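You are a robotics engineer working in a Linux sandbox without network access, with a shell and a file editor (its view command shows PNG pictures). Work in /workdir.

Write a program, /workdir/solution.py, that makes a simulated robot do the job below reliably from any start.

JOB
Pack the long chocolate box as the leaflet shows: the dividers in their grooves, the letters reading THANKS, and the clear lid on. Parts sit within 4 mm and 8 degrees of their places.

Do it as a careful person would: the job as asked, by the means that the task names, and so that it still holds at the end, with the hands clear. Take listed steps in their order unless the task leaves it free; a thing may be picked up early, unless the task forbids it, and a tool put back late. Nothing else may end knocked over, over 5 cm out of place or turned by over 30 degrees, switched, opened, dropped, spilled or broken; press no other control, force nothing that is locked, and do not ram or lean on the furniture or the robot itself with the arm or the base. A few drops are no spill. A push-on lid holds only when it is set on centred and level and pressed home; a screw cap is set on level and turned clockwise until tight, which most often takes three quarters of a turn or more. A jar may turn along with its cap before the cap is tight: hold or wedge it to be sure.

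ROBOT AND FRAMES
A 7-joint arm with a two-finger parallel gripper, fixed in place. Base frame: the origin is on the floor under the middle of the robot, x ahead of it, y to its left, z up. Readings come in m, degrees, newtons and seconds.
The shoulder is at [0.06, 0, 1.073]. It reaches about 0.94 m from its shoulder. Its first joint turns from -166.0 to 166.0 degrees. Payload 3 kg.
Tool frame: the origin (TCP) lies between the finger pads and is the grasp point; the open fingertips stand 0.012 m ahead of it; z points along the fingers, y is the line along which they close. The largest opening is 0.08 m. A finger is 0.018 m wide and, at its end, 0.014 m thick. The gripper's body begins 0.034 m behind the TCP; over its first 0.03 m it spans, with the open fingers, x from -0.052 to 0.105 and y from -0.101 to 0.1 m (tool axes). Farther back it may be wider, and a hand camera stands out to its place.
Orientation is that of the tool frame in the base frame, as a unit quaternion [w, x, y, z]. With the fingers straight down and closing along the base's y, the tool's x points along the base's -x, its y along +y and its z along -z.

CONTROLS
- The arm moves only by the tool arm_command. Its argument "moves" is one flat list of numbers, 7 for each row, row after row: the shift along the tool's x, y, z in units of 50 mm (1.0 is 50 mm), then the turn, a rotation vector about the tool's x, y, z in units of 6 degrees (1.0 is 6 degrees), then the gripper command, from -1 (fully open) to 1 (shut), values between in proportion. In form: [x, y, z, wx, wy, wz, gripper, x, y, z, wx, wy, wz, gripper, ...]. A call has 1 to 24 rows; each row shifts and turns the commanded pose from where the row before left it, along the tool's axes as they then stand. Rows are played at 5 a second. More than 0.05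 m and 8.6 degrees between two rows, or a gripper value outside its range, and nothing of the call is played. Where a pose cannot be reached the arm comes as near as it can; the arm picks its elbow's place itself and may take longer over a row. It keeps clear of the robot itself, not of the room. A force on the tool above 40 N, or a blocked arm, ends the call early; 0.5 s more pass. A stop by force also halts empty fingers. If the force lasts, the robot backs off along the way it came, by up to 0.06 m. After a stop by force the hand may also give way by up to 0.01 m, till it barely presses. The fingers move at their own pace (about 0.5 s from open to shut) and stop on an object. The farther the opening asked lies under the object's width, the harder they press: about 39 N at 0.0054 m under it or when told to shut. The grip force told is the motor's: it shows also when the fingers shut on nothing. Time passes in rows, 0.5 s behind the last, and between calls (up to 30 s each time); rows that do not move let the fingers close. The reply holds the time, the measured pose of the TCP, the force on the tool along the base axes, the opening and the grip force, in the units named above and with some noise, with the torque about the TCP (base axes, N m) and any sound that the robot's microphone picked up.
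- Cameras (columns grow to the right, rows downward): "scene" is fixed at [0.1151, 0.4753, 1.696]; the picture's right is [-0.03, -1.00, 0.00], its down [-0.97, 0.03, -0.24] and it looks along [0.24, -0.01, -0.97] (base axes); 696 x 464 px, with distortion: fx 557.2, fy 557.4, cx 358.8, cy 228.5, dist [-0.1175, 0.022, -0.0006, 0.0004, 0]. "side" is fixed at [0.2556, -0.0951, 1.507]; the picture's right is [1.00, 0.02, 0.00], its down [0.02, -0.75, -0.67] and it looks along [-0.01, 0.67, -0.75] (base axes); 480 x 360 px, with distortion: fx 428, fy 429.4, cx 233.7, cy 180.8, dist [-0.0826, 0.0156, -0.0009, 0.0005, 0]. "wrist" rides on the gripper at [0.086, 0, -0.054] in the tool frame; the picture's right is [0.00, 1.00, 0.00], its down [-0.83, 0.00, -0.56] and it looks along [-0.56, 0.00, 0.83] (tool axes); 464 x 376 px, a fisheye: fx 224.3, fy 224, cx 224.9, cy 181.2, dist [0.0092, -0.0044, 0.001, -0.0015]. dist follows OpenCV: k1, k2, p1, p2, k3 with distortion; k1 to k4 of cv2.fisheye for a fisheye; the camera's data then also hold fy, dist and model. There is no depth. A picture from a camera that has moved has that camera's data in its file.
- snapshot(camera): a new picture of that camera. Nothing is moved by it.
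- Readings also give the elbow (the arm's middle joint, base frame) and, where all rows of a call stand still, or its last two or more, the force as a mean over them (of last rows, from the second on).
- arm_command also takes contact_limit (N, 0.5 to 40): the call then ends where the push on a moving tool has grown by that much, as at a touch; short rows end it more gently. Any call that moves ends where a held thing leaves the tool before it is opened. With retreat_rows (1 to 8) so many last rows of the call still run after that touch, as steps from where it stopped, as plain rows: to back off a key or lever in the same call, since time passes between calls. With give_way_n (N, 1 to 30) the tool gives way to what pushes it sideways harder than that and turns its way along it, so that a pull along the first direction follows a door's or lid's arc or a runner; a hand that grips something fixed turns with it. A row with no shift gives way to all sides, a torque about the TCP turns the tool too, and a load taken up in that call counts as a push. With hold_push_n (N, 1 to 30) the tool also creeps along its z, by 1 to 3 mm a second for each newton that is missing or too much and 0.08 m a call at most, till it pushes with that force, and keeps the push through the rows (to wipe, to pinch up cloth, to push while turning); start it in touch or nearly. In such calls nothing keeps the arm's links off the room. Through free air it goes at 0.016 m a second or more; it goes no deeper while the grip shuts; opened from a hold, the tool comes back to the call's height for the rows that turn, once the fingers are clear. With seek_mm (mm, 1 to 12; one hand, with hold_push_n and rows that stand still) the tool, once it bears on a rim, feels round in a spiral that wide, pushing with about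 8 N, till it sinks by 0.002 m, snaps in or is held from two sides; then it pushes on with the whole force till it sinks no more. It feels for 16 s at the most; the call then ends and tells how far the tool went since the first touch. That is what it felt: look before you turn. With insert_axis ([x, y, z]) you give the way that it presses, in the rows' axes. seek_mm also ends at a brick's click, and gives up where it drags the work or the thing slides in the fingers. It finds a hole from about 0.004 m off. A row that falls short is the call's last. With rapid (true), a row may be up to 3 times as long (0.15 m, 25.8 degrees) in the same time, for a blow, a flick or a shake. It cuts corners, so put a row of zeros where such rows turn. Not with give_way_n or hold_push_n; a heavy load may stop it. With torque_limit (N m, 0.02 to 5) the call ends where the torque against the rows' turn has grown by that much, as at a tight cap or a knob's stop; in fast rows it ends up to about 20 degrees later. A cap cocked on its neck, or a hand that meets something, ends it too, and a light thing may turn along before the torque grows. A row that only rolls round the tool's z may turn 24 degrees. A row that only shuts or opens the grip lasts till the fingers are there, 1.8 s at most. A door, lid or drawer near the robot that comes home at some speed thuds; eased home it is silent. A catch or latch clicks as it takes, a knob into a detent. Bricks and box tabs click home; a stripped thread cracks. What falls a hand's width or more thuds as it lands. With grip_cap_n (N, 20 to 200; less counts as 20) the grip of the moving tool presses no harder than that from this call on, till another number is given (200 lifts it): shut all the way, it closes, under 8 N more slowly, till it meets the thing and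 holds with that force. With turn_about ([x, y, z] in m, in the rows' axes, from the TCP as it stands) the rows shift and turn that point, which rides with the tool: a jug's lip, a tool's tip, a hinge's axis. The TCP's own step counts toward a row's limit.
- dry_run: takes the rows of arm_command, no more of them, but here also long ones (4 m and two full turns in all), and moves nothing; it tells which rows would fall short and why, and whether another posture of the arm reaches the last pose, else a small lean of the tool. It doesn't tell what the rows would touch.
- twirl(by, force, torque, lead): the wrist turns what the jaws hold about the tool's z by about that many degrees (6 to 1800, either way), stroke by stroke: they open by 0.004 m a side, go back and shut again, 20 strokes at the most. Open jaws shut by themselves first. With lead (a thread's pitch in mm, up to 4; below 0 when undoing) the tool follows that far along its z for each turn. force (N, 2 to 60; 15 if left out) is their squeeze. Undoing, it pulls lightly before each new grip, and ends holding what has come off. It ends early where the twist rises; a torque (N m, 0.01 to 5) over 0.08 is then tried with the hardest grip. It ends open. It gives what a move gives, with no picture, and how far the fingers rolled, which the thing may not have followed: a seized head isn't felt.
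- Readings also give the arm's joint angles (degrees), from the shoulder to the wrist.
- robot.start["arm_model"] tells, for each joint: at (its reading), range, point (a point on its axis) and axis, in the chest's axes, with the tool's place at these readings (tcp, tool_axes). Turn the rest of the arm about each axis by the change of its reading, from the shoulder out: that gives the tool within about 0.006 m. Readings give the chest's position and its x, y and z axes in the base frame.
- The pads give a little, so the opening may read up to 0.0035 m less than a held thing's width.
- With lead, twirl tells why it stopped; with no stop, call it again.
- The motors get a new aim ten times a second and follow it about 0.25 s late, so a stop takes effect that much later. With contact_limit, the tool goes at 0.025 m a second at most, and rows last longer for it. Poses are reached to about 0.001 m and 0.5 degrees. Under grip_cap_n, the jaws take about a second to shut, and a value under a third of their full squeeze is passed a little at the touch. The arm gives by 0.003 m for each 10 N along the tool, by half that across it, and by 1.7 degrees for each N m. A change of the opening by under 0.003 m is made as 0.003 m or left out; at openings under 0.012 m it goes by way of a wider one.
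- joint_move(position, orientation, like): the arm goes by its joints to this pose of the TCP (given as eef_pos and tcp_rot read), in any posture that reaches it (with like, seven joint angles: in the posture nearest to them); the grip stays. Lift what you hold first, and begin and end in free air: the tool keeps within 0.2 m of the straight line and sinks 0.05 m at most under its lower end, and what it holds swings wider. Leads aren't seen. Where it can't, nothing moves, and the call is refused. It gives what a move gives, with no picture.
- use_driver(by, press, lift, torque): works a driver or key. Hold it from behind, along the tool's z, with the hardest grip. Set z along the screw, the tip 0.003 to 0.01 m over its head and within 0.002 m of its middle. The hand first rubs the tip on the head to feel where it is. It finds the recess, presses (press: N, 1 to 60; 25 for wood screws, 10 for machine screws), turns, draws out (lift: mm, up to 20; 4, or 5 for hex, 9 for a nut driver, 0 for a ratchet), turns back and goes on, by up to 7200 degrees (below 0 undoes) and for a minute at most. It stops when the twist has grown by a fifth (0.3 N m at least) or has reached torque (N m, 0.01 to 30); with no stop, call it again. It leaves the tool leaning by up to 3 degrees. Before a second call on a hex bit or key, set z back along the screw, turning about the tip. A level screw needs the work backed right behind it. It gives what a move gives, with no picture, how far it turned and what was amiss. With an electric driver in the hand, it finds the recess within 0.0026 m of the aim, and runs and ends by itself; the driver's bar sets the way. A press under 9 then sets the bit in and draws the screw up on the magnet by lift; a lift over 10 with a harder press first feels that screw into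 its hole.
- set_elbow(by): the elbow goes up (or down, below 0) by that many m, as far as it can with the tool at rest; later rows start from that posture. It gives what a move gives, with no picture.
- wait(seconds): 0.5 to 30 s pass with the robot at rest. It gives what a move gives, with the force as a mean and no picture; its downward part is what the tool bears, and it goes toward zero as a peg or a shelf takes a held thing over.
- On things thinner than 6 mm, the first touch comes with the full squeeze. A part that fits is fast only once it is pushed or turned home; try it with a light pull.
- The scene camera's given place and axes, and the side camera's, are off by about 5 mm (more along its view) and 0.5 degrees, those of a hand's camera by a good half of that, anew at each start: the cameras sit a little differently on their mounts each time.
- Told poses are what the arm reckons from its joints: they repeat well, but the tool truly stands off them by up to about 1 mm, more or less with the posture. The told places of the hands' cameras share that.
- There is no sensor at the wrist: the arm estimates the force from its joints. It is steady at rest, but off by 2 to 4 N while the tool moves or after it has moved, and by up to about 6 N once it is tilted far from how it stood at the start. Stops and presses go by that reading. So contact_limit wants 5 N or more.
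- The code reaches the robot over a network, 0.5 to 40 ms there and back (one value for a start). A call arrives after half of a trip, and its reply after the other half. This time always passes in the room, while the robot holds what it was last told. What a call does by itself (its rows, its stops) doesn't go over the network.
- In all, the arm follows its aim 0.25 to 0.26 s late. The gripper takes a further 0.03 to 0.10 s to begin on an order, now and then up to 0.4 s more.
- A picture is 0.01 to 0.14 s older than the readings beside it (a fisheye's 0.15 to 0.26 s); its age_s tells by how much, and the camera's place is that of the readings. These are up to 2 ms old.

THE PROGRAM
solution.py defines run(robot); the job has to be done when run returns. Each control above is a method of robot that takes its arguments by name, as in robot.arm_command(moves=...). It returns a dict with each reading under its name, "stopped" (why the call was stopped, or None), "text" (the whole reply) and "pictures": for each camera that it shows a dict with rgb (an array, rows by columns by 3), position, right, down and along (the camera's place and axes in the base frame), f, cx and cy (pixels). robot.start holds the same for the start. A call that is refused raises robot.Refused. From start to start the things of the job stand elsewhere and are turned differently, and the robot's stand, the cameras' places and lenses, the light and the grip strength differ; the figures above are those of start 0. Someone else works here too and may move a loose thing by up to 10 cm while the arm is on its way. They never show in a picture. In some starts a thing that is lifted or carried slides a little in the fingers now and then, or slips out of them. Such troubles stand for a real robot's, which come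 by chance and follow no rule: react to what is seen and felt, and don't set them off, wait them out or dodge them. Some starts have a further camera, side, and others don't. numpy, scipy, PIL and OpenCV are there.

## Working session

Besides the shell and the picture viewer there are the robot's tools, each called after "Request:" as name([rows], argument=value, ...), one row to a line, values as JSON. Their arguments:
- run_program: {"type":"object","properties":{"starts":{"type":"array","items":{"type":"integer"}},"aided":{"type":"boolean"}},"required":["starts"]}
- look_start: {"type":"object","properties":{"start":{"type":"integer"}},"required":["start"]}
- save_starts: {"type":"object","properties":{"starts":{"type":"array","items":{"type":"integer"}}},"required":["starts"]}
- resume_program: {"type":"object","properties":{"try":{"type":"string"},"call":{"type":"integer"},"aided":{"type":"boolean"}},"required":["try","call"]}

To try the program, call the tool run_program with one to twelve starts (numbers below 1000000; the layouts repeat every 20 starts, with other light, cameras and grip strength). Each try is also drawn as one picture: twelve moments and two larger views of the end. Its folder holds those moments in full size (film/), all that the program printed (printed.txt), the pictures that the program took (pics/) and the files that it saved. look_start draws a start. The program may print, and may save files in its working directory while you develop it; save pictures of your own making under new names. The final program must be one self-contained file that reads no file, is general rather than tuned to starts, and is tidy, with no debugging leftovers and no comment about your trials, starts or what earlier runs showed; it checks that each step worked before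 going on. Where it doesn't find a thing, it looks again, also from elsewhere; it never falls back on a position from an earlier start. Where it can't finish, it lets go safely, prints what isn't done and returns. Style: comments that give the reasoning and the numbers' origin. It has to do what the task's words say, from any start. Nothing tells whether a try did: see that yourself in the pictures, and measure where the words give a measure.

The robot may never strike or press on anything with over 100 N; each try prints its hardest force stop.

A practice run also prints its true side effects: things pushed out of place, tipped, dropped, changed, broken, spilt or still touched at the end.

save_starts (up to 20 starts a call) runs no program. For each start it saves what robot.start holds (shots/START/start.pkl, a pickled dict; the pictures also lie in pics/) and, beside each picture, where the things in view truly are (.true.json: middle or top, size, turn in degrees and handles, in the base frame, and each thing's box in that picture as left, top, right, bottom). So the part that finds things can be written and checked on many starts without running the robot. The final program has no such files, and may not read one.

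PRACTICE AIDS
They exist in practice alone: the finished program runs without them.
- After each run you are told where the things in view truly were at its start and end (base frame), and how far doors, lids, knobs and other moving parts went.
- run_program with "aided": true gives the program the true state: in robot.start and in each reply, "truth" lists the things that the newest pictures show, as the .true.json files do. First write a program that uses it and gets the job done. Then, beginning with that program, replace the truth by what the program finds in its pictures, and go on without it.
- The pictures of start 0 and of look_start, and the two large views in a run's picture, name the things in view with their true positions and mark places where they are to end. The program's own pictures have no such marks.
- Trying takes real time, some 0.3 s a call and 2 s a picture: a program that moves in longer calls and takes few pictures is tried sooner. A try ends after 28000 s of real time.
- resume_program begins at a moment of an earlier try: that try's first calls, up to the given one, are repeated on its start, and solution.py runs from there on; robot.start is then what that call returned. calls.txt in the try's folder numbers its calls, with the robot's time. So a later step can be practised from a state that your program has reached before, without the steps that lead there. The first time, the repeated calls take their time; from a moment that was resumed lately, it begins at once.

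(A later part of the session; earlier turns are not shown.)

Request:
run_program(starts=[42,262,302,376,422,371,392,316,351,55,35,54])

```text
start 42: the program ran to its end; ended at 467 s after 380 calls; force stops 0; side effects: none; picture: runs/059_start42/film.png
truly, at the start (base frame, m): long chocolate box middle [0.061, 0.703, 0.729], turned 57.0 degrees; card divider middle [0.105, 0.545, 0.743], turned -32.0 degrees; card divider middle [0.124, 0.576, 0.743], turned -32.0 degrees; card divider middle [0.144, 0.606, 0.743], turned -32.0 degrees; card divider middle [0.163, 0.637, 0.743], turned -32.0 degrees; card divider middle [0.182, 0.667, 0.743], turned -32.0 degrees; pink letter chocolate middle [0.232, 0.572, 0.732], turned 83.0 degrees; yellow letter chocolate middle [0.45, 0.281, 0.738], turned 99.0 degrees; green letter chocolate middle [0.312, 0.5, 0.732], turned 11.0 degrees; blue letter chocolate middle [0.268, 0.378, 0.732], turned -72.0 degrees; orange letter chocolate middle [0.231, 0.429, 0.732], turned 36.0 degrees; purple letter chocolate middle [0.547, 0.508, 0.732], turned -171.0 degrees; clear chocolate box lid middle [0.363, 0.622, 0.736], turned -42.0 degrees
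truly, at the end (base frame, m): long chocolate box middle [0.059, 0.704, 0.729], turned 56.0 degrees; card divider middle [0.099, 0.764, 0.737], turned -34.0 degrees; card divider middle [0.079, 0.734, 0.737], turned -34.0 degrees; card divider middle [0.059, 0.704, 0.737], turned -34.0 degrees; card divider middle [0.039, 0.674, 0.737], turned -34.0 degrees; card divider middle [0.019, 0.645, 0.737], turned -34.0 degrees; pink letter chocolate middle [0.108, 0.778, 0.736], turned -124.0 degrees; yellow letter chocolate middle [0.088, 0.747, 0.736], turned -124.0 degrees; green letter chocolate middle [0.069, 0.718, 0.736], turned -124.0 degrees; blue letter chocolate middle [0.049, 0.69, 0.736], turned -124.0 degrees; orange letter chocolate middle [0.03, 0.661, 0.736], turned -124.0 degrees; purple letter chocolate middle [0.01, 0.631, 0.736], turned -124.0 degrees; clear chocolate box lid middle [0.059, 0.703, 0.74], turned 56.0 degrees; divider rack middle [0.142, 0.605, 0.729], turned -32.0 degrees; chocolate leaflet middle [0.434, 0.758, 0.853], turned -46.0 degrees
truly, parts that move: top small-parts cabinet drawer slides from 0 (shut) to 315 (open) mm: 0 at the start, 0 to 0 on the way, 0 at the end
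The box is packed.

start 262: the program ran to its end; ended at 22 s after 254 calls; force stops 0; side effects: none; picture: runs/059_start262/film.png
truly, at the start (base frame, m): long chocolate box middle [0.061, 0.703, 0.729], turned 57.0 degrees; card divider middle [0.105, 0.545, 0.743], turned -32.0 degrees; card divider middle [0.124, 0.576, 0.743], turned -32.0 degrees; card divider middle [0.143, 0.606, 0.743], turned -32.0 degrees; card divider middle [0.163, 0.637, 0.743], turned -32.0 degrees; card divider middle [0.182, 0.667, 0.743], turned -32.0 degrees; pink letter chocolate middle [0.231, 0.572, 0.732], turned 83.0 degrees; yellow letter chocolate middle [0.449, 0.281, 0.738], turned 99.0 degrees; green letter chocolate middle [0.312, 0.501, 0.732], turned 12.0 degrees; blue letter chocolate middle [0.268, 0.378, 0.732], turned -72.0 degrees; orange letter chocolate middle [0.231, 0.429, 0.732], turned 36.0 degrees; purple letter chocolate middle [0.547, 0.508, 0.732], turned -171.0 degrees; clear chocolate box lid middle [0.363, 0.622, 0.736], turned -42.0 degrees
truly, at the end (base frame, m): long chocolate box middle [0.061, 0.703, 0.729], turned 57.0 degrees; card divider middle [0.105, 0.545, 0.743], turned -32.0 degrees; card divider middle [0.124, 0.576, 0.743], turned -32.0 degrees; card divider middle [0.143, 0.606, 0.743], turned -32.0 degrees; card divider middle [0.163, 0.637, 0.743], turned -32.0 degrees; card divider middle [0.182, 0.667, 0.743], turned -32.0 degrees; pink letter chocolate middle [0.231, 0.572, 0.732], turned 83.0 degrees; yellow letter chocolate middle [0.449, 0.281, 0.738], turned 99.0 degrees; green letter chocolate middle [0.312, 0.501, 0.732], turned 12.0 degrees; blue letter chocolate middle [0.268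, 0.378, 0.732], turned -72.0 degrees; orange letter chocolate middle [0.231, 0.429, 0.732], turned 36.0 degrees; purple letter chocolate middle [0.547, 0.508, 0.732], turned -171.0 degrees; clear chocolate box lid middle [0.363, 0.622, 0.736], turned -42.0 degrees; divider rack middle [0.143, 0.606, 0.729], turned -32.0 degrees
Trouble: there is no free way.
Trouble: there is no free way.
Trouble: there is no free way.
Trouble: there is no free way.
Trouble: there is no free way.
Trouble: there is no free way.
Trouble: there is no free way.
Trouble: there is no free way.
Trouble: there is no free way.
Trouble: there is no free way.
Not done: anything, since the parts were not found.

start 302: the program ran to its end; ended at 40 s after 363 calls; force stops 0; side effects: none; picture: runs/059_start302/film.png
truly, at the start (base frame, m): long chocolate box middle [0.061, 0.703, 0.729], turned 57.0 degrees; card divider middle [0.105, 0.545, 0.743], turned -32.0 degrees; card divider middle [0.124, 0.576, 0.743], turned -32.0 degrees; card divider middle [0.143, 0.606, 0.743], turned -32.0 degrees; card divider middle [0.163, 0.637, 0.743], turned -32.0 degrees; card divider middle [0.182, 0.667, 0.743], turned -32.0 degrees; pink letter chocolate middle [0.231, 0.572, 0.732], turned 83.0 degrees; yellow letter chocolate middle [0.449, 0.281, 0.738], turned 99.0 degrees; green letter chocolate middle [0.312, 0.501, 0.732], turned 12.0 degrees; blue letter chocolate middle [0.268, 0.378, 0.732], turned -72.0 degrees; orange letter chocolate middle [0.231, 0.429, 0.732], turned 36.0 degrees; purple letter chocolate middle [0.547, 0.508, 0.732], turned -171.0 degrees; clear chocolate box lid middle [0.363, 0.622, 0.736], turned -42.0 degrees
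truly, at the end (base frame, m): long chocolate box middle [0.061, 0.703, 0.729], turned 57.0 degrees; card divider middle [0.105, 0.545, 0.743], turned -32.0 degrees; card divider middle [0.124, 0.576, 0.743], turned -32.0 degrees; card divider middle [0.143, 0.606, 0.743], turned -32.0 degrees; card divider middle [0.163, 0.637, 0.743], turned -32.0 degrees; card divider middle [0.182, 0.667, 0.743], turned -32.0 degrees; pink letter chocolate middle [0.231, 0.572, 0.732], turned 83.0 degrees; yellow letter chocolate middle [0.449, 0.281, 0.738], turned 99.0 degrees; green letter chocolate middle [0.312, 0.501, 0.732], turned 12.0 degrees; blue letter chocolate middle [0.268, 0.378, 0.732], turned -72.0 degrees; orange letter chocolate middle [0.231, 0.429, 0.732], turned 36.0 degrees; purple letter chocolate middle [0.547, 0.508, 0.732], turned -171.0 degrees; clear chocolate box lid middle [0.363, 0.622, 0.736], turned -42.0 degrees; divider rack middle [0.143, 0.606, 0.729], turned -32.0 degrees
Trouble: there is no free way.
Trouble: there is no free way.
Trouble: there is no free way.
Trouble: there is no free way.
Trouble: there is no free way.
Trouble: there is no free way.
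Trouble: there is no free way.
Trouble: there is no free way.
Trouble: there is no free way.
Trouble: there is no free way.
Not done: anything, since the parts were not found.

start 376: the program ran to its end; ended at 485 s after 406 calls; force stops 0; side effects: none; picture: runs/059_start376/film.png
truly, at the start (base frame, m): long chocolate box middle [0.401, -0.257, 0.729], turned -136.0 degrees; card divider middle [0.458, 0.023, 0.743], turned -144.0 degrees; card divider middle [0.479, -0.006, 0.743], turned -144.0 degrees; card divider middle [0.5, -0.035, 0.743], turned -144.0 degrees; card divider middle [0.521, -0.064, 0.743], turned -144.0 degrees; card divider middle [0.542, -0.094, 0.743], turned -144.0 degrees; pink letter chocolate middle [0.176, -0.271, 0.732], turned -7.0 degrees; yellow letter chocolate middle [0.321, -0.239, 0.732], turned -98.0 degrees; green letter chocolate middle [0.226, -0.228, 0.732], turned -35.0 degrees; blue letter chocolate middle [0.347, -0.518, 0.732], turned 13.0 degrees; orange letter chocolate middle [0.403, -0.352, 0.732], turned 140.0 degrees; purple letter chocolate middle [0.334, -0.125, 0.732], turned -16.0 degrees; clear chocolate box lid middle [0.505, -0.334, 0.736], turned -134.0 degrees; chocolate leaflet middle [0.593, -0.471, 0.853], turned -135.0 degrees; setting board middle [0.262, -0.396, 0.724], turned -135.0 degrees; divider rack middle [0.5, -0.035, 0.729], turned -144.0 degrees
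truly, at the end (base frame, m): long chocolate box middle [0.403, -0.262, 0.729], turned -135.0 degrees; card divider middle [0.453, -0.212, 0.737], turned 135.0 degrees; card divider middle [0.428, -0.237, 0.737], turned 135.0 degrees; card divider middle [0.378, -0.287, 0.737], turned 135.0 degrees; card divider middle [0.351, -0.312, 0.737], turned 134.0 degrees; pink letter chocolate middle [0.465, -0.199, 0.736], turned -135.0 degrees; yellow letter chocolate middle [0.441, -0.225, 0.736], turned -135.0 degrees; green letter chocolate middle [0.415, -0.25, 0.736], turned -135.0 degrees; blue letter chocolate middle [0.39, -0.275, 0.736], turned 45.0 degrees; orange letter chocolate middle [0.365, -0.3, 0.736], turned -135.0 degrees; purple letter chocolate middle [0.34, -0.324, 0.736], turned 44.0 degrees; clear chocolate box lid middle [0.402, -0.261, 0.74], turned -135.0 degrees; setting board middle [0.262, -0.396, 0.724], turned -135.0 degrees; divider rack middle [0.499, -0.035, 0.729], turned -144.0 degrees; chocolate leaflet middle [0.593, -0.471, 0.853], turned -135.0 degrees
truly, parts that move: top small-parts cabinet drawer slides from 0 (shut) to 315 (open) mm: 0 at the start, 0 to 0 on the way, 0 at the end
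Trouble: the part slipped out of the fingers.
The box is packed.

start 422: the program ran to its end; ended at 483 s after 401 calls; force stops 0; side effects: none; picture: runs/059_start422/film.png
truly, at the start (base frame, m): long chocolate box middle [0.061, 0.703, 0.729], turned 57.0 degrees; card divider middle [0.105, 0.545, 0.743], turned -32.0 degrees; card divider middle [0.124, 0.576, 0.743], turned -32.0 degrees; card divider middle [0.143, 0.606, 0.743], turned -32.0 degrees; card divider middle [0.163, 0.637, 0.743], turned -32.0 degrees; card divider middle [0.182, 0.667, 0.743], turned -32.0 degrees; pink letter chocolate middle [0.231, 0.572, 0.732], turned 83.0 degrees; yellow letter chocolate middle [0.449, 0.281, 0.738], turned 99.0 degrees; green letter chocolate middle [0.312, 0.501, 0.732], turned 12.0 degrees; blue letter chocolate middle [0.268, 0.378, 0.732], turned -72.0 degrees; orange letter chocolate middle [0.231, 0.429, 0.732], turned 36.0 degrees; purple letter chocolate middle [0.547, 0.508, 0.732], turned -171.0 degrees; clear chocolate box lid middle [0.363, 0.622, 0.736], turned -42.0 degrees
truly, at the end (base frame, m): long chocolate box middle [0.059, 0.706, 0.729], turned 57.0 degrees; card divider middle [0.098, 0.766, 0.737], turned -33.0 degrees; card divider middle [0.078, 0.736, 0.737], turned -33.0 degrees; card divider middle [0.059, 0.706, 0.737], turned -33.0 degrees; card divider middle [0.04, 0.676, 0.737], turned -33.0 degrees; card divider middle [0.02, 0.647, 0.737], turned -33.0 degrees; pink letter chocolate middle [0.108, 0.78, 0.736], turned -123.0 degrees; yellow letter chocolate middle [0.088, 0.751, 0.736], turned -124.0 degrees; green letter chocolate middle [0.069, 0.721, 0.736], turned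 -123.0 degrees; blue letter chocolate middle [0.049, 0.691, 0.736], turned -123.0 degrees; orange letter chocolate middle [0.03, 0.662, 0.736], turned -123.0 degrees; purple letter chocolate middle [0.01, 0.631, 0.736], turned -123.0 degrees; clear chocolate box lid middle [0.059, 0.706, 0.74], turned 57.0 degrees; divider rack middle [0.144, 0.607, 0.729], turned -32.0 degrees; chocolate leaflet middle [0.434, 0.759, 0.853], turned -46.0 degrees
truly, parts that move: top small-parts cabinet drawer slides from 0 (shut) to 315 (open) mm: 0 at the start, 0 to 0 on the way, 0 at the end
Trouble: the fingers did not get the S.
The box is packed.

start 371: the program ran to its end; ended at 566 s after 456 calls; force stops 0; side effects: none; picture: runs/059_start371/film.png
truly, at the start (base frame, m): long chocolate box middle [0.29, 0.528, 0.729], turned -44.0 degrees; card divider middle [0.059, 0.622, 0.743], turned -43.0 degrees; card divider middle [0.084, 0.649, 0.743], turned -43.0 degrees; card divider middle [0.108, 0.675, 0.743], turned -43.0 degrees; card divider middle [0.133, 0.701, 0.743], turned -43.0 degrees; card divider middle [0.157, 0.728, 0.743], turned -43.0 degrees; pink letter chocolate middle [0.5, 0.456, 0.74], turned -106.0 degrees; yellow letter chocolate middle [0.331, 0.333, 0.736], turned 139.0 degrees; green letter chocolate middle [0.276, 0.37, 0.732], turned -172.0 degrees; blue letter chocolate middle [0.13, 0.488, 0.732], turned 33.0 degrees; orange letter chocolate middle [0.519, 0.385, 0.74], turned 117.0 degrees; purple letter chocolate middle [0.182, 0.413, 0.732], turned 10.0 degrees; clear chocolate box lid middle [0.325, 0.624, 0.736], turned -42.0 degrees; divider rack middle [0.108, 0.675, 0.729], turned -43.0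 degrees
truly, at the end (base frame, m): long chocolate box middle [0.255, 0.581, 0.729], turned -42.0 degrees; card divider middle [0.203, 0.629, 0.737], turned -132.0 degrees; card divider middle [0.229, 0.604, 0.737], turned -132.0 degrees; card divider middle [0.255, 0.58, 0.737], turned -133.0 degrees; card divider middle [0.282, 0.556, 0.737], turned -133.0 degrees; card divider middle [0.308, 0.533, 0.737], turned -132.0 degrees; pink letter chocolate middle [0.19, 0.64, 0.736], turned -42.0 degrees; yellow letter chocolate middle [0.215, 0.617, 0.736], turned 138.0 degrees; green letter chocolate middle [0.242, 0.592, 0.736], turned -42.0 degrees; blue letter chocolate middle [0.268, 0.568, 0.736], turned -42.0 degrees; orange letter chocolate middle [0.295, 0.545, 0.736], turned -42.0 degrees; purple letter chocolate middle [0.321, 0.52, 0.736], turned -42.0 degrees; clear chocolate box lid middle [0.325, 0.624, 0.736], turned -42.0 degrees; chocolate leaflet middle [0.401, 0.782, 0.853], turned -44.0 degrees; setting board middle [0.449, 0.373, 0.724], turned -51.0 degrees; divider rack middle [0.107, 0.674, 0.729], turned -43.0 degrees
truly, parts that move: top small-parts cabinet drawer slides from 0 (shut) to 315 (open) mm: 0 at the start, 0 to 0 on the way, 0 at the end
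Trouble: the box is not to be seen.
Trouble: there is no room to slide the lid.
Trouble: there is no room to slide the lid.
Trouble: there is no room to slide the lid.
Trouble: there is no room to slide the lid.
Trouble: there is no room to slide the lid.
Trouble: there is no room to slide the lid.
Trouble: there is no room to slide the lid.
Trouble: there is no room to slide the lid.
Trouble: there is no room to slide the lid.
Trouble: there is no room to slide the lid.
Not done: the lid.

start 392: the program ran to its end; ended at 525 s after 409 calls; force stops 0; side effects: none; picture: runs/059_start392/film.png
truly, at the start (base frame, m): long chocolate box middle [0.074, 0.728, 0.729], turned 55.0 degrees; card divider middle [0.17, 0.562, 0.743], turned -50.0 degrees; card divider middle [0.198, 0.585, 0.743], turned -50.0 degrees; card divider middle [0.225, 0.608, 0.743], turned -50.0 degrees; card divider middle [0.253, 0.631, 0.743], turned -50.0 degrees; card divider middle [0.281, 0.654, 0.743], turned -50.0 degrees; pink letter chocolate middle [0.385, 0.306, 0.737], turned 157.0 degrees; yellow letter chocolate middle [0.4, 0.242, 0.732], turned -116.0 degrees; green letter chocolate middle [0.649, 0.467, 0.732], turned -34.0 degrees; blue letter chocolate middle [0.406, 0.398, 0.732], turned -84.0 degrees; orange letter chocolate middle [0.31, 0.55, 0.732], turned -122.0 degrees; purple letter chocolate middle [0.361, 0.438, 0.732], turned -47.0 degrees; clear chocolate box lid middle [0.442, 0.612, 0.736], turned -45.0 degrees; peach wrapping sheet middle [-0.279, 0.562, 0.62], its own corners [[-0.456, 0.562, 0.62], [-0.279, 0.385, 0.62], [-0.103, 0.562, 0.62], [-0.279, 0.739, 0.62]], 100% lying open
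truly, at the end (base frame, m): long chocolate box middle [0.074, 0.73, 0.729], turned 53.0 degrees; card divider middle [0.117, 0.787, 0.737], turned -37.0 degrees; card divider middle [0.096, 0.758, 0.737], turned -37.0 degrees; card divider middle [0.074, 0.73, 0.737], turned -37.0 degrees; card divider middle [0.053, 0.701, 0.737], turned -37.0 degrees; card divider middle [0.031, 0.673, 0.737], turned -37.0 degrees; pink letter chocolate middle [0.128, 0.8, 0.736], turned -127.0 degrees; yellow letter chocolate middle [0.107, 0.772, 0.736], turned -127.0 degrees; green letter chocolate middle [0.084, 0.744, 0.736], turned -128.0 degrees; blue letter chocolate middle [0.064, 0.715, 0.736], turned -127.0 degrees; orange letter chocolate middle [0.041, 0.687, 0.736], turned -128.0 degrees; purple letter chocolate middle [0.02, 0.66, 0.736], turned 52.0 degrees; clear chocolate box lid middle [0.074, 0.729, 0.74], turned 53.0 degrees; divider rack middle [0.225, 0.608, 0.729], turned -51.0 degrees; peach wrapping sheet middle [-0.279, 0.562, 0.62], its own corners [[-0.456, 0.562, 0.62], [-0.279, 0.385, 0.62], [-0.103, 0.562, 0.62], [-0.279, 0.739, 0.62]], 100% lying open
truly, parts that move: top small-parts cabinet drawer slides from 0 (shut) to 315 (open) mm: 0 at the start, 0 to 0 on the way, 0 at the end
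The box is packed.

start 316: the program ran to its end; ended at 483 s after 404 calls; force stops 0; side effects: none; picture: runs/059_start316/film.png
truly, at the start (base frame, m): long chocolate box middle [0.401, -0.257, 0.729], turned -136.0 degrees; card divider middle [0.458, 0.023, 0.743], turned -144.0 degrees; card divider middle [0.479, -0.006, 0.743], turned -144.0 degrees; card divider middle [0.5, -0.035, 0.743], turned -144.0 degrees; card divider middle [0.521, -0.064, 0.743], turned -144.0 degrees; card divider middle [0.542, -0.094, 0.743], turned -144.0 degrees; pink letter chocolate middle [0.176, -0.271, 0.732], turned -7.0 degrees; yellow letter chocolate middle [0.321, -0.239, 0.732], turned -98.0 degrees; green letter chocolate middle [0.226, -0.228, 0.732], turned -35.0 degrees; blue letter chocolate middle [0.347, -0.518, 0.732], turned 13.0 degrees; orange letter chocolate middle [0.403, -0.352, 0.732], turned 140.0 degrees; purple letter chocolate middle [0.334, -0.125, 0.732], turned -16.0 degrees; clear chocolate box lid middle [0.505, -0.334, 0.736], turned -134.0 degrees; chocolate leaflet middle [0.593, -0.471, 0.853], turned -135.0 degrees; divider rack middle [0.5, -0.035, 0.729], turned -144.0 degrees; setting board middle [0.262, -0.396, 0.724], turned -135.0 degrees
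truly, at the end (base frame, m): long chocolate box middle [0.401, -0.263, 0.729], turned -136.0 degrees; card divider middle [0.452, -0.213, 0.737], turned 134.0 degrees; card divider middle [0.427, -0.238, 0.737], turned 134.0 degrees; card divider middle [0.376, -0.288, 0.737], turned 134.0 degrees; card divider middle [0.35, -0.312, 0.737], turned 134.0 degrees; pink letter chocolate middle [0.465, -0.201, 0.736], turned -135.0 degrees; yellow letter chocolate middle [0.439, -0.226, 0.736], turned -135.0 degrees; green letter chocolate middle [0.413, -0.251, 0.736], turned -135.0 degrees; blue letter chocolate middle [0.388, -0.276, 0.736], turned 45.0 degrees; orange letter chocolate middle [0.362, -0.3, 0.736], turned -136.0 degrees; purple letter chocolate middle [0.338, -0.325, 0.736], turned 45.0 degrees; clear chocolate box lid middle [0.402, -0.262, 0.74], turned -135.0 degrees; setting board middle [0.262, -0.396, 0.724], turned -135.0 degrees; divider rack middle [0.499, -0.034, 0.729], turned -144.0 degrees; chocolate leaflet middle [0.593, -0.471, 0.853], turned -135.0 degrees
truly, parts that move: top small-parts cabinet drawer slides from 0 (shut) to 315 (open) mm: 0 at the start, 0 to 0 on the way, 0 at the end
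Trouble: the part slipped out of the fingers.
The box is packed.

start 351: the program ran to its end; ended at 462 s after 379 calls; force stops 0; side effects: none; picture: runs/059_start351/film.png
truly, at the start (base frame, m): long chocolate box middle [0.29, 0.528, 0.729], turned -44.0 degrees; card divider middle [0.059, 0.622, 0.743], turned -43.0 degrees; card divider middle [0.084, 0.649, 0.743], turned -43.0 degrees; card divider middle [0.108, 0.675, 0.743], turned -43.0 degrees; card divider middle [0.133, 0.701, 0.743], turned -43.0 degrees; card divider middle [0.157, 0.728, 0.743], turned -43.0 degrees; pink letter chocolate middle [0.5, 0.456, 0.74], turned -106.0 degrees; yellow letter chocolate middle [0.331, 0.333, 0.736], turned 139.0 degrees; green letter chocolate middle [0.276, 0.37, 0.732], turned -172.0 degrees; blue letter chocolate middle [0.13, 0.488, 0.732], turned 33.0 degrees; orange letter chocolate middle [0.519, 0.385, 0.74], turned 117.0 degrees; purple letter chocolate middle [0.182, 0.413, 0.732], turned 10.0 degrees; clear chocolate box lid middle [0.325, 0.624, 0.736], turned -42.0 degrees; divider rack middle [0.108, 0.675, 0.729], turned -43.0 degrees
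truly, at the end (base frame, m): long chocolate box middle [0.294, 0.53, 0.729], turned -44.0 degrees; card divider middle [0.243, 0.58, 0.737], turned -134.0 degrees; card divider middle [0.268, 0.555, 0.737], turned -134.0 degrees; card divider middle [0.294, 0.53, 0.737], turned -134.0 degrees; card divider middle [0.32, 0.505, 0.737], turned -134.0 degrees; card divider middle [0.345, 0.481, 0.737], turned -134.0 degrees; pink letter chocolate middle [0.23, 0.592, 0.736], turned -44.0 degrees; yellow letter chocolate middle [0.256, 0.566, 0.736], turned 135.0 degrees; green letter chocolate middle [0.282, 0.543, 0.736], turned -44.0 degrees; blue letter chocolate middle [0.307, 0.518, 0.736], turned -44.0 degrees; orange letter chocolate middle [0.332, 0.494, 0.736], turned -44.0 degrees; purple letter chocolate middle [0.358, 0.469, 0.736], turned -44.0 degrees; clear chocolate box lid middle [0.293, 0.53, 0.74], turned -44.0 degrees; setting board middle [0.449, 0.373, 0.724], turned -51.0 degrees; divider rack middle [0.108, 0.675, 0.729], turned -43.0 degrees; chocolate leaflet middle [0.401, 0.782, 0.853], turned -44.0 degrees
truly, parts that move: top small-parts cabinet drawer slides from 0 (shut) to 315 (open) mm: 0 at the start, 0 to 0 on the way, 0 at the end
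The box is packed.

start 55: the program ran to its end; ended at 554 s after 435 calls; force stops 0; side effects: none; picture: runs/059_start55/film.png
truly, at the start (base frame, m): long chocolate box middle [0.297, 0.354, 0.729], turned 139.0 degrees; card divider middle [0.144, 0.644, 0.743], turned -32.0 degrees; card divider middle [0.162, 0.675, 0.743], turned -32.0 degrees; card divider middle [0.181, 0.706, 0.743], turned -32.0 degrees; card divider middle [0.2, 0.736, 0.743], turned -32.0 degrees; card divider middle [0.219, 0.767, 0.743], turned -32.0 degrees; pink letter chocolate middle [0.35, 0.494, 0.732], turned 130.0 degrees; yellow letter chocolate middle [0.349, 0.57, 0.732], turned 109.0 degrees; green letter chocolate middle [0.249, 0.516, 0.732], turned 123.0 degrees; blue letter chocolate middle [0.251, 0.601, 0.732], turned -30.0 degrees; orange letter chocolate middle [0.168, 0.527, 0.732], turned 174.0 degrees; purple letter chocolate middle [0.529, 0.424, 0.74], turned -137.0 degrees; clear chocolate box lid middle [0.411, 0.639, 0.736], turned -42.0 degrees; divider rack middle [0.181, 0.706, 0.729], turned -32.0 degrees
truly, at the end (base frame, m): long chocolate box middle [0.296, 0.349, 0.729], turned 138.0 degrees; card divider middle [0.244, 0.397, 0.737], turned -132.0 degrees; card divider middle [0.27, 0.373, 0.737], turned -132.0 degrees; card divider middle [0.296, 0.349, 0.737], turned -132.0 degrees; card divider middle [0.323, 0.325, 0.737], turned -132.0 degrees; card divider middle [0.349, 0.301, 0.737], turned -132.0 degrees; pink letter chocolate middle [0.23, 0.409, 0.736], turned -42.0 degrees; yellow letter chocolate middle [0.257, 0.385, 0.736], turned 137.0 degrees; green letter chocolate middle [0.283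, 0.36, 0.736], turned -42.0 degrees; blue letter chocolate middle [0.31, 0.336, 0.736], turned -42.0 degrees; orange letter chocolate middle [0.336, 0.314, 0.736], turned -42.0 degrees; purple letter chocolate middle [0.362, 0.289, 0.736], turned -43.0 degrees; clear chocolate box lid middle [0.296, 0.349, 0.74], turned -42.0 degrees; setting board middle [0.48, 0.395, 0.724], turned -42.0 degrees; divider rack middle [0.181, 0.703, 0.729], turned -33.0 degrees
truly, parts that move: top small-parts cabinet drawer slides from 0 (shut) to 315 (open) mm: 0 at the start, 0 to 0 on the way, 0 at the end
Trouble: the part slipped out of the fingers.
The box is packed.

start 35: the program ran to its end; ended at 506 s after 403 calls; force stops 0; side effects: none; picture: runs/059_start35/film.png
truly, at the start (base frame, m): long chocolate box middle [0.297, 0.354, 0.729], turned 139.0 degrees; card divider middle [0.144, 0.644, 0.743], turned -32.0 degrees; card divider middle [0.162, 0.675, 0.743], turned -32.0 degrees; card divider middle [0.181, 0.706, 0.743], turned -32.0 degrees; card divider middle [0.2, 0.736, 0.743], turned -32.0 degrees; card divider middle [0.219, 0.767, 0.743], turned -32.0 degrees; pink letter chocolate middle [0.35, 0.494, 0.732], turned 130.0 degrees; yellow letter chocolate middle [0.349, 0.57, 0.732], turned 109.0 degrees; green letter chocolate middle [0.249, 0.516, 0.732], turned 123.0 degrees; blue letter chocolate middle [0.251, 0.601, 0.732], turned -30.0 degrees; orange letter chocolate middle [0.168, 0.527, 0.732], turned 174.0 degrees; purple letter chocolate middle [0.529, 0.424, 0.74], turned -137.0 degrees; clear chocolate box lid middle [0.411, 0.639, 0.736], turned -42.0 degrees
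truly, at the end (base frame, m): long chocolate box middle [0.299, 0.355, 0.729], turned 138.0 degrees; card divider middle [0.246, 0.402, 0.737], turned -132.0 degrees; card divider middle [0.272, 0.379, 0.737], turned -132.0 degrees; card divider middle [0.299, 0.355, 0.737], turned -132.0 degrees; card divider middle [0.326, 0.331, 0.737], turned -132.0 degrees; card divider middle [0.352, 0.307, 0.737], turned -132.0 degrees; pink letter chocolate middle [0.233, 0.414, 0.736], turned -42.0 degrees; yellow letter chocolate middle [0.258, 0.39, 0.736], turned 139.0 degrees; green letter chocolate middle [0.287, 0.366, 0.736], turned -42.0 degrees; blue letter chocolate middle [0.313, 0.343, 0.736], turned -42.0 degrees; orange letter chocolate middle [0.339, 0.32, 0.736], turned -42.0 degrees; purple letter chocolate middle [0.366, 0.296, 0.736], turned -42.0 degrees; clear chocolate box lid middle [0.298, 0.355, 0.74], turned -42.0 degrees; setting board middle [0.48, 0.395, 0.724], turned -42.0 degrees; divider rack middle [0.181, 0.704, 0.729], turned -32.0 degrees
The box is packed.

start 54: the program ran to its end; ended at 529 s after 440 calls; force stops 0; side effects: none; picture: runs/059_start54/film.png
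truly, at the start (base frame, m): long chocolate box middle [0.32, 0.639, 0.729], turned 123.0 degrees; card divider middle [0.103, 0.727, 0.743], turned -57.0 degrees; card divider middle [0.133, 0.747, 0.743], turned -57.0 degrees; card divider middle [0.163, 0.767, 0.743], turned -57.0 degrees; card divider middle [0.193, 0.786, 0.743], turned -57.0 degrees; card divider middle [0.223, 0.806, 0.743], turned -57.0 degrees; pink letter chocolate middle [0.611, 0.508, 0.732], turned 105.0 degrees; yellow letter chocolate middle [0.192, 0.58, 0.732], turned 107.0 degrees; green letter chocolate middle [0.39, 0.399, 0.739], turned -14.0 degrees; blue letter chocolate middle [0.25, 0.484, 0.732], turned -56.0 degrees; orange letter chocolate middle [0.304, 0.422, 0.732], turned -168.0 degrees; purple letter chocolate middle [0.475, 0.561, 0.732], turned -2.0 degrees; clear chocolate box lid middle [0.428, 0.698, 0.736], turned -46.0 degrees
truly, at the end (base frame, m): long chocolate box middle [0.322, 0.638, 0.729], turned 123.0 degrees; card divider middle [0.284, 0.697, 0.737], turned -147.0 degrees; card divider middle [0.303, 0.667, 0.737], turned -147.0 degrees; card divider middle [0.322, 0.638, 0.737], turned -147.0 degrees; card divider middle [0.342, 0.608, 0.737], turned -147.0 degrees; card divider middle [0.361, 0.578, 0.737], turned -147.0 degrees; pink letter chocolate middle [0.274, 0.713, 0.736], turned -58.0 degrees; yellow letter chocolate middle [0.293, 0.682, 0.736], turned 123.0 degrees; green letter chocolate middle [0.312, 0.652, 0.736], turned -57.0 degrees; blue letter chocolate middle [0.332, 0.622, 0.736], turned -57.0 degrees; orange letter chocolate middle [0.352, 0.593, 0.736], turned -57.0 degrees; purple letter chocolate middle [0.371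, 0.563, 0.736], turned -57.0 degrees; clear chocolate box lid middle [0.322, 0.638, 0.74], turned -57.0 degrees; divider rack middle [0.161, 0.766, 0.729], turned -56.0 degrees; setting board middle [0.502, 0.439, 0.724], turned -45.0 degrees; chocolate leaflet middle [0.51, 0.82, 0.853], turned -44.0 degrees
truly, parts that move: top small-parts cabinet drawer slides from 0 (shut) to 315 (open) mm: 0 at the start, 0 to 0 on the way, 0 at the end
Trouble: the fingers met something on the way to the lid.
The box is packed.
```

```bash
cd /workdir && head -60 runs/059_start262/trace.txt | cut -c1-330; echo; grep -v dry_run runs/059_start302/trace.txt | head -40 | cut -c1-260
```

```text
1 pic0 arm_command survey/move rows=2 t=0.9 p=[-0.1577, 0.3721, 1.0519] f=[0.1, -0.2, 0.0] w=0.08 J5=[53, -40, 60, 139, 37, 68, 91]   
      miss [-0.2  0.1  0.   0.   0.   0.1]
2 pic0 dry_run survey/look_from/go/untwist/untwist/accepts rows=1 t=None p=None f=None w=None J5=[0]   
3 pic0 arm_command survey/look_from/go/untwist/untwist/move rows=3 t=3.2 p=[-0.1077, 0.4218, 1.0521] f=[-0.6, 0.1, -0.8] w=0.08 J5=[22, -70, 68, 132, 61, 91, 66]   
      miss [-0.5  0.2 -0.2  0.   0.   0. ]
4 pic0 dry_run survey/look_from/go/untwist/untwist/accepts rows=1 t=None p=None f=None w=None J5=[0]   
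5 pic0 arm_command survey/look_from/go/untwist/untwist/move rows=3 t=4.9 p=[-0.0576, 0.4706, 1.0517] f=[0.3, -0.6, -0.6] w=0.08 J5=[4, -83, 68, 126, 71, 103, 55]   
      miss [-0.6 -0.7  0.4  0.   0.1 -0.1]
6 pic0 dry_run survey/look_from/go/untwist/untwist/accepts rows=1 t=None p=None f=None w=None J5=[0]  would fall short: row 1 (row 1: the arm would meet the robot's body; short by 0.004 m and 0.0 degrees; another posture of the arm reaches the last pose) 
7 pic0 dry_run survey/look_from/go/untwist/untwist/accepts rows=1 t=None p=None f=None w=None J5=[0]   
8 pic0 arm_command survey/look_from/go/untwist/untwist/move rows=3 t=6.2 p=[-0.0578, 0.541, 1.0522] f=[0.1, -0.5, -0.5] w=0.08 J5=[-7, -81, 71, 112, 74, 104, 57]   
      miss [ 0.2  0.4 -0.5  0.  -0.1  0.1]
9 pic0 dry_run survey/look_from/go/way_to/accepts rows=5 t=None p=None f=None w=None J5=[0]  would fall short: row 1, 2, 3, 4, 5 (row 1: the arm would meet the robot's body; short by 0.022 m and 14.0 degrees; another posture of the arm reaches the last pose) 
10 pic0 dry_run survey/look_from/go/way_to/accepts rows=7 t=None p=None f=None w=None J5=[0]  would fall short: row 4, 5, 6, 7 (row 4: the arm would meet the robot's body; short by 0.017 m and 12.0 degrees; another posture of the arm reaches the last pose) 
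11 pic0 dry_run survey/look_from/go/way_to/accepts rows=5 t=None p=None f=None w=None J5=[0]  would fall short: row 1, 2, 3, 4, 5 (row 1: the arm would meet the robot's body; short by 0.022 m and 14.0 degrees; another posture of the arm reaches the last pose) 
12 pic0 dry_run survey/look_from/go/way_to/accepts rows=9 t=None p=None f=None w=None J5=[0]  would fall short: row 2, 3, 4, 5, 6, 7, 8, 9 (row 2: the arm would meet the robot's body; short by 0.006 m and 0.0 degrees; another posture of the arm reaches the last pose) 
13 pic0 dry_run survey/look_from/go/way_to/accepts rows=7 t=None p=None f=None w=None J5=[0]  would fall short: row 4, 5, 6, 7 (row 4: the arm would meet the robot's body; short by 0.017 m and 12.0 degrees; another posture of the arm reaches the last pose) 
14 pic0 dry_run survey/look_from/go/way_to/accepts rows=11 t=None p=None f=None w=None J5=[0]  would fall short: row 2, 3, 4, 5, 6, 7, 8, 9, 10, 11 (row 2: the arm would meet the robot's body; short by 0.006 m and 0.0 degrees; another posture of the arm reaches the last pose) 
15 pic0 dry_run survey/look_from/go/way_to/accepts rows=9 t=None p=None f=None w=None J5=[0]  would fall short: row 2, 3, 4, 5, 6, 7, 8, 9 (row 2: the arm would meet the robot's body; short by 0.006 m and 0.0 degrees; another posture of the arm reaches the last pose) 
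16 pic0 dry_run survey/look_from/go/way_to/accepts rows=6 t=None p=None f=None w=None J5=[0]  would fall short: row 1, 2, 3, 4, 5, 6 (row 1: the arm would meet the robot's body; short by 0.022 m and 14.0 degrees; another posture of the arm reaches the last pose) 
17 pic0 dry_run survey/look_from/go/way_to/accepts rows=5 t=None p=None f=None w=None J5=[0]  would fall short: row 1, 2, 3, 4, 5 (row 1: the arm would meet the robot's body; short by 0.027 m and 14.0 degrees; another posture of the arm reaches the last pose) 
18 pic0 dry_run survey/look_from/go/way_to/accepts rows=7 t=None p=None f=None w=None J5=[0]  would fall short: row 4, 5, 6, 7 (row 4: the arm would meet the robot's body; short by 0.022 m and 13.0 degrees; another posture of the arm reaches the last pose) 
19 pic0 dry_run survey/look_from/go/way_to/accepts rows=5 t=None p=None f=None w=None J5=[0]  would fall short: row 1, 2, 3, 4, 5 (row 1: the arm would meet the robot's body; short by 0.027 m and 14.0 degrees; another posture of the arm reaches the last pose) 
20 pic0 dry_run survey/look_from/go/way_to/accepts rows=9 t=None p=None f=None w=None J5=[0]  would fall short: row 2, 3, 4, 5, 6, 7, 8, 9 (row 2: the arm would meet the robot's body; short by 0.006 m and 0.0 degrees; another posture of the arm reaches the last pose) 
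21 pic0 dry_run survey/look_from/go/way_to/accepts rows=7 t=None p=None f=None w=None J5=[0]  would fall short: row 4, 5, 6, 7 (row 4: the arm would meet the robot's body; short by 0.022 m and 13.0 degrees; another posture of the arm reaches the last pose) 
22 pic0 dry_run survey/look_from/go/way_to/accepts rows=11 t=None p=None f=None w=None J5=[0]  would fall short: row 2, 3, 4, 5, 6, 7, 8, 9, 10, 11 (row 2: the arm would meet the robot's body; short by 0.006 m and 0.0 degrees; another posture of the arm reaches the last pose) 
23 pic0 dry_run survey/look_from/go/way_to/accepts rows=9 t=None p=None f=None w=None J5=[0]  would fall short: row 2, 3, 4, 5, 6, 7, 8, 9 (row 2: the arm would meet the robot's body; short by 0.006 m and 0.0 degrees; another posture of the arm reaches the last pose) 
24 pic0 dry_run survey/look_from/go/way_to/accepts rows=6 t=None p=None f=None w=None J5=[0]  would fall short: row 1, 2, 3, 4, 5, 6 (row 1: the arm would meet the robot's body; short by 0.027 m and 14.0 degrees; another posture of the arm reaches the last pose) 
25 pic0 dry_run recover/untwist/accepts rows=1 t=None p=None f=None w=None J5=[0]  would fall short: row 1 (row 1: the arm would meet the robot's body; short by 0.07 m and 0.0 degrees; another posture of the arm reaches the last pose) 
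26 pic0 dry_run recover/untwist/accepts rows=1 t=None p=None f=None w=None J5=[0]  would fall short: row 1 (row 1: the arm would meet the robot's body; short by 0.07 m and 0.0 degrees; another posture of the arm reaches the last pose) 
27 pic0 dry_run recover/untwist/accepts rows=1 t=None p=None f=None w=None J5=[0]  would fall short: row 1 (row 1: the arm would meet the robot's body; short by 0.07 m and 0.0 degrees; another posture of the arm reaches the last pose) 
28 pic0 arm_command survey/move rows=2 t=7.7 p=[-0.058, 0.5409, 1.0522] f=[0.1, -0.7, -0.3] w=0.08 J5=[-7, -81, 71, 112, 74, 104, 57]   
      miss [ 0.2 -0.1  0.   0.   0.   0. ]
29 pic0 dry_run survey/look_from/go/way_to/accepts rows=5 t=None p=None f=None w=None J5=[0]  would fall short: row 1, 2, 3, 4, 5 (row 1: the arm would meet the robot's body; short by 0.022 m and 14.0 degrees; another posture of the arm reaches the last pose) 
30 pic0 dry_run survey/look_from/go/way_to/accepts rows=7 t=None p=None f=None w=None J5=[0]  would fall short: row 4, 5, 6, 7 (row 4: the arm would meet the robot's body; short by 0.017 m and 12.0 degrees; another posture of the arm reaches the last pose) 
31 pic0 dry_run survey/look_from/go/way_to/accepts rows=5 t=None p=None f=None w=None J5=[0]  would fall short: row 1, 2, 3, 4, 5 (row 1: the arm would meet the robot's body; short by 0.022 m and 14.0 degrees; another posture of the arm reaches the last pose) 
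32 pic0 dry_run survey/look_from/go/way_to/accepts rows=9 t=None p=None f=None w=None J5=[0]  would fall short: row 2, 3, 4, 5, 6, 7, 8, 9 (row 2: the arm would meet the robot's body; short by 0.005 m and 0.0 degrees; another posture of the arm reaches the last pose) 
33 pic0 dry_run survey/look_from/go/way_to/accepts rows=7 t=None p=None f=None w=None J5=[0]  would fall short: row 4, 5, 6, 7 (row 4: the arm would meet the robot's body; short by 0.017 m and 12.0 degrees; another posture of the arm reaches the last pose) 
34 pic0 dry_run survey/look_from/go/way_to/accepts rows=11 t=None p=None f=None w=None J5=[0]  would fall short: row 2, 3, 4, 5, 6, 7, 8, 9, 10, 11 (row 2: the arm would meet the robot's body; short by 0.005 m and 0.0 degrees; another posture of the arm reaches the last pose) 
35 pic0 dry_run survey/look_from/go/way_to/accepts rows=9 t=None p=None f=None w=None J5=[0]  would fall short: row 2, 3, 4, 5, 6, 7, 8, 9 (row 2: the arm would meet the robot's body; short by 0.005 m and 0.0 degrees; another posture of the arm reaches the last pose) 
36 pic0 dry_run survey/look_from/go/way_to/accepts rows=6 t=None p=None f=None w=None J5=[0]  would fall short: row 1, 2, 3, 4, 5, 6 (row 1: the arm would meet the robot's body; short by 0.022 m and 14.0 degrees; another posture of the arm reaches the last pose) 
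37 pic0 dry_run survey/look_from/go/way_to/accepts rows=5 t=None p=None f=None w=None J5=[0]  would fall short: row 1, 2, 3, 4, 5 (row 1: the arm would meet the robot's body; short by 0.027 m and 14.0 degrees; another posture of the arm reaches the last pose) 
38 pic0 dry_run survey/look_from/go/way_to/accepts rows=7 t=None p=None f=None w=None J5=[0]  would fall short: row 2, 4, 5, 6, 7 (row 2: the arm would meet the robot's body; short by 0.019 m and 11.0 degrees; another posture of the arm reaches the last pose) 
39 pic0 dry_run survey/look_from/go/way_to/accepts rows=5 t=None p=None f=None w=None J5=[0]  would fall short: row 1, 2, 3, 4, 5 (row 1: the arm would meet the robot's body; short by 0.027 m and 14.0 degrees; another posture of the arm reaches the last pose) 
40 pic0 dry_run survey/look_from/go/way_to/accepts rows=9 t=None p=None f=None w=None J5=[0]  would fall short: row 2, 3, 4, 5, 6, 7, 8, 9 (row 2: the arm would meet the robot's body; short by 0.005 m and 0.0 degrees; another posture of the arm reaches the last pose) 
41 pic0 dry_run survey/look_from/go/way_to/accepts rows=7 t=None p=None f=None w=None J5=[0]  would fall short: row 2, 4, 5, 6, 7 (row 2: the arm would meet the robot's body; short by 0.019 m and 11.0 degrees; another posture of the arm reaches the last pose) 
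42 pic0 dry_run survey/look_from/go/way_to/accepts rows=11 t=None p=None f=None w=None J5=[0]  would fall short: row 2, 3, 4, 5, 6, 7, 8, 9, 10, 11 (row 2: the arm would meet the robot's body; short by 0.005 m and 0.0 degrees; another posture of the arm reaches the last pose) 
43 pic0 dry_run survey/look_from/go/way_to/accepts rows=9 t=None p=None f=None w=None J5=[0]  would fall short: row 2, 3, 4, 5, 6, 7, 8, 9 (row 2: the arm would meet the robot's body; short by 0.005 m and 0.0 degrees; another posture of the arm reaches the last pose) 
44 pic0 dry_run survey/look_from/go/way_to/accepts rows=6 t=None p=None f=None w=None J5=[0]  would fall short: row 1, 2, 3, 4, 5, 6 (row 1: the arm would meet the robot's body; short by 0.027 m and 14.0 degrees; another posture of the arm reaches the last pose) 
45 pic0 dry_run recover/untwist/accepts rows=1 t=None p=None f=None w=None J5=[0]  would fall short: row 1 (row 1: the arm would meet the robot's body; short by 0.07 m and 0.0 degrees; another posture of the arm reaches the last pose) 
46 pic0 dry_run recover/untwist/accepts rows=1 t=None p=None f=None w=None J5=[0]  would fall short: row 1 (row 1: the arm would meet the robot's body; short by 0.07 m and 0.0 degrees; another posture of the arm reaches the last pose) 
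47 pic0 dry_run recover/untwist/accepts rows=1 t=None p=None f=None w=None J5=[0]  would fall short: row 1 (row 1: the arm would meet the robot's body; short by 0.07 m and 0.0 degrees; another posture of the arm reaches the last pose) 
48 pic0 arm_command survey/move rows=2 t=9.2 p=[-0.058, 0.5409, 1.0522] f=[0.1, -0.5, -0.3] w=0.08 J5=[-7, -81, 71, 112, 74, 104, 57]   
      miss [0. 0. 0. 0. 0. 0.]
49 pic0 dry_run survey/look_from/go/way_to/accepts rows=5 t=None p=None f=None w=None J5=[0]  would fall short: row 1, 2, 3, 4, 5 (row 1: the arm would meet the robot's body; short by 0.022 m and 14.0 degrees; another posture of the arm reaches the last pose) 
50 pic0 dry_run survey/look_from/go/way_to/accepts rows=7 t=None p=None f=None w=None J5=[0]  would fall short: row 4, 5, 6, 7 (row 4: the arm would meet the robot's body; short by 0.017 m and 12.0 degrees; another posture of the arm reaches the last pose) 
51 pic0 dry_run survey/look_from/go/way_to/accepts rows=5 t=None p=None f=None w=None J5=[0]  would fall short: row 1, 2, 3, 4, 5 (row 1: the arm would meet the robot's body; short by 0.022 m and 14.0 degrees; another posture of the arm reaches the last pose) 
52 pic0 dry_run survey/look_from/go/way_to/accepts rows=9 t=None p=None f=None w=None J5=[0]  would fall short: row 2, 3, 4, 5, 6, 7, 8, 9 (row 2: the arm would meet the robot's body; short by 0.005 m and 0.0 degrees; another posture of the arm reaches the last pose) 
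53 pic0 dry_run survey/look_from/go/way_to/accepts rows=7 t=None p=None f=None w=None J5=[0]  would fall short: row 4, 5, 6, 7 (row 4: the arm would meet the robot's body; short by 0.017 m and 12.0 degrees; another posture of the arm reaches the last pose) 
54 pic0 dry_run survey/look_from/go/way_to/accepts rows=11 t=None p=None f=None w=None J5=[0]  would fall short: row 2, 3, 4, 5, 6, 7, 8, 9, 10, 11 (row 2: the arm would meet the robot's body; short by 0.005 m and 0.0 degrees; another posture of the arm reaches the last pose) 

1 pic0 arm_command survey/move rows=2 t=0.9 p=[-0.1655, 0.3757, 1.0381] f=[0.1, 0.1, -0.1] w=0.0801 J5=[51, -40, 64, 139, 39, 67, 90]   
      miss [-0.2  0.1  0.   0.   0.   0. ]
3 pic0 arm_command survey/look_from/go/untwist/untwist/move rows=3 t=3.3 p=[-0.116, 0.4253, 1.0381] f=[-1.9, -1.2, 0.5] w=0.0801 J5=[24, -67, 71, 132, 61, 88, 68]   
      miss [-0.   0.1  0.   0.   0.   0. ]
5 pic0 arm_command survey/look_from/go/untwist/untwist/move rows=3 t=5.1 p=[-0.0659, 0.4743, 1.0378] f=[-1.2, -0.3, -0.2] w=0.0801 J5=[7, -77, 71, 126, 69, 97, 58]   
      miss [-0.6 -0.5  0.3  0.   0.   0. ]
7 pic0 arm_command survey/look_from/go/untwist/untwist/move rows=3 t=6.4 p=[-0.017, 0.524, 1.0385] f=[-1.5, -0.7, 0.4] w=0.0801 J5=[-5, -78, 73, 119, 71, 98, 53]   
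      miss [ 0.6  0.2 -0.7 -0.   0.1  0. ]
17 pic0 arm_command survey/look_from/go/move rows=11 t=9.5 p=[0.0032, 0.4449, 1.0301] f=[-1.1, 1.3, 0.1] w=0.0801 J5=[-6, -81, 70, 123, 64, 114, -33]   
      miss [ 0.1  0.2 -0.1 -0.  -0.1  0.1]
18 pic1 snapshot survey/look_from rows=0 t=None p=None f=None w=None J5=[0]   
38 pic1 arm_command survey/move rows=2 t=11.3 p=[0.0032, 0.4449, 1.0301] f=[-1.3, 1.3, -0.2] w=0.0801 J5=[-6, -81, 70, 123, 64, 114, -33]   
      miss [0. 0. 0. 0. 0. 0.]
48 pic1 arm_command survey/look_from/go/move rows=2 t=12.6 p=[0.0032, 0.4449, 1.0301] f=[-1.1, 1.2, 0.1] w=0.0801 J5=[-6, -81, 70, 123, 64, 114, -33]   
      miss [ 0.1  0.2 -0.1 -0.  -0.1  0.1]
49 pic2 snapshot survey/look_from rows=0 t=None p=None f=None w=None J5=[0]   
69 pic2 arm_command survey/move rows=2 t=14.4 p=[0.0032, 0.4449, 1.0301] f=[-1.1, 1.2, 0.2] w=0.0801 J5=[-6, -81, 70, 123, 64, 114, -33]   
      miss [0. 0. 0. 0. 0. 0.]
79 pic2 arm_command survey/look_from/go/move rows=2 t=15.7 p=[0.0036, 0.4447, 1.0297] f=[-0.6, 0.8, 0.4] w=0.0801 J5=[-6, -81, 70, 123, 64, 114, -33]   
      miss [ 0.1 -0.2  0.3 -0.  -0.1  0.1]
80 pic3 snapshot survey/look_from rows=0 t=None p=None f=None w=None J5=[0]   
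100 pic3 arm_command survey/move rows=2 t=17.5 p=[0.0036, 0.4448, 1.0296] f=[-0.5, 1.1, 0.2] w=0.0801 J5=[-6, -81, 70, 123, 64, 114, -33]   
      miss [-0.2  0.   0.4  0.   0.   0. ]
110 pic3 arm_command survey/look_from/go/move rows=2 t=18.8 p=[0.0036, 0.4448, 1.0296] f=[-0.5, 0.9, 0.2] w=0.0801 J5=[-6, -81, 70, 123, 64, 114, -33]   
      miss [-0.  -0.2  0.4 -0.  -0.1  0.1]
111 pic4 snapshot survey/look_from rows=0 t=None p=None f=None w=None J5=[0]   
131 pic4 arm_command survey/move rows=2 t=20.6 p=[0.0036, 0.4448, 1.0296] f=[-0.7, 0.7, 0.3] w=0.0801 J5=[-6, -81, 70, 123, 64, 114, -33]   
      miss [-0.1  0.   0.4  0.   0.   0. ]
141 pic4 arm_command survey/look_from/go/move rows=2 t=21.9 p=[0.0036, 0.4448, 1.0296] f=[-0.8, 0.9, 0.5] w=0.0801 J5=[-6, -81, 70, 123, 64, 114, -33]   
      miss [-0.  -0.2  0.4 -0.  -0.1  0.1]
142 pic5 snapshot survey/look_from rows=0 t=None p=None f=None w=None J5=[0]   
162 pic5 arm_command survey/move rows=2 t=23.7 p=[0.0034, 0.4446, 1.0308] f=[-0.7, 0.4, -0.3] w=0.0801 J5=[-6, -81, 70, 123, 63, 114, -33]   
      miss [ 0.4  0.2 -0.7  0.   0.   0. ]
172 pic5 arm_command survey/look_from/go/move rows=2 t=25.0 p=[0.0036, 0.4446, 1.0299] f=[-0.9, 0.8, 0.3] w=0.0801 J5=[-6, -81, 70, 123, 64, 114, -33]   
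      miss [ 0.3 -0.2  0.2 -0.  -0.1  0.1]
173 pic6 snapshot survey/look_from rows=0 t=None p=None f=None w=None J5=[0]   
193 pic6 arm_command survey/move rows=2 t=26.8 p=[0.0036, 0.4446, 1.0299] f=[-0.7, 0.7, 0.3] w=0.0801 J5=[-6, -81, 70, 123, 64, 114, -33]   
      miss [-0.   0.   0.1  0.   0.   0. ]
203 pic6 arm_command survey/look_from/go/move rows=2 t=28.0 p=[0.0036, 0.4447, 1.03] f=[-0.8, 0.3, 0.1] w=0.0801 J5=[-6, -81, 70, 123, 63, 114, -33]   
      miss [ 0.2 -0.2  0.1  0.1 -0.1 -0.4]
```

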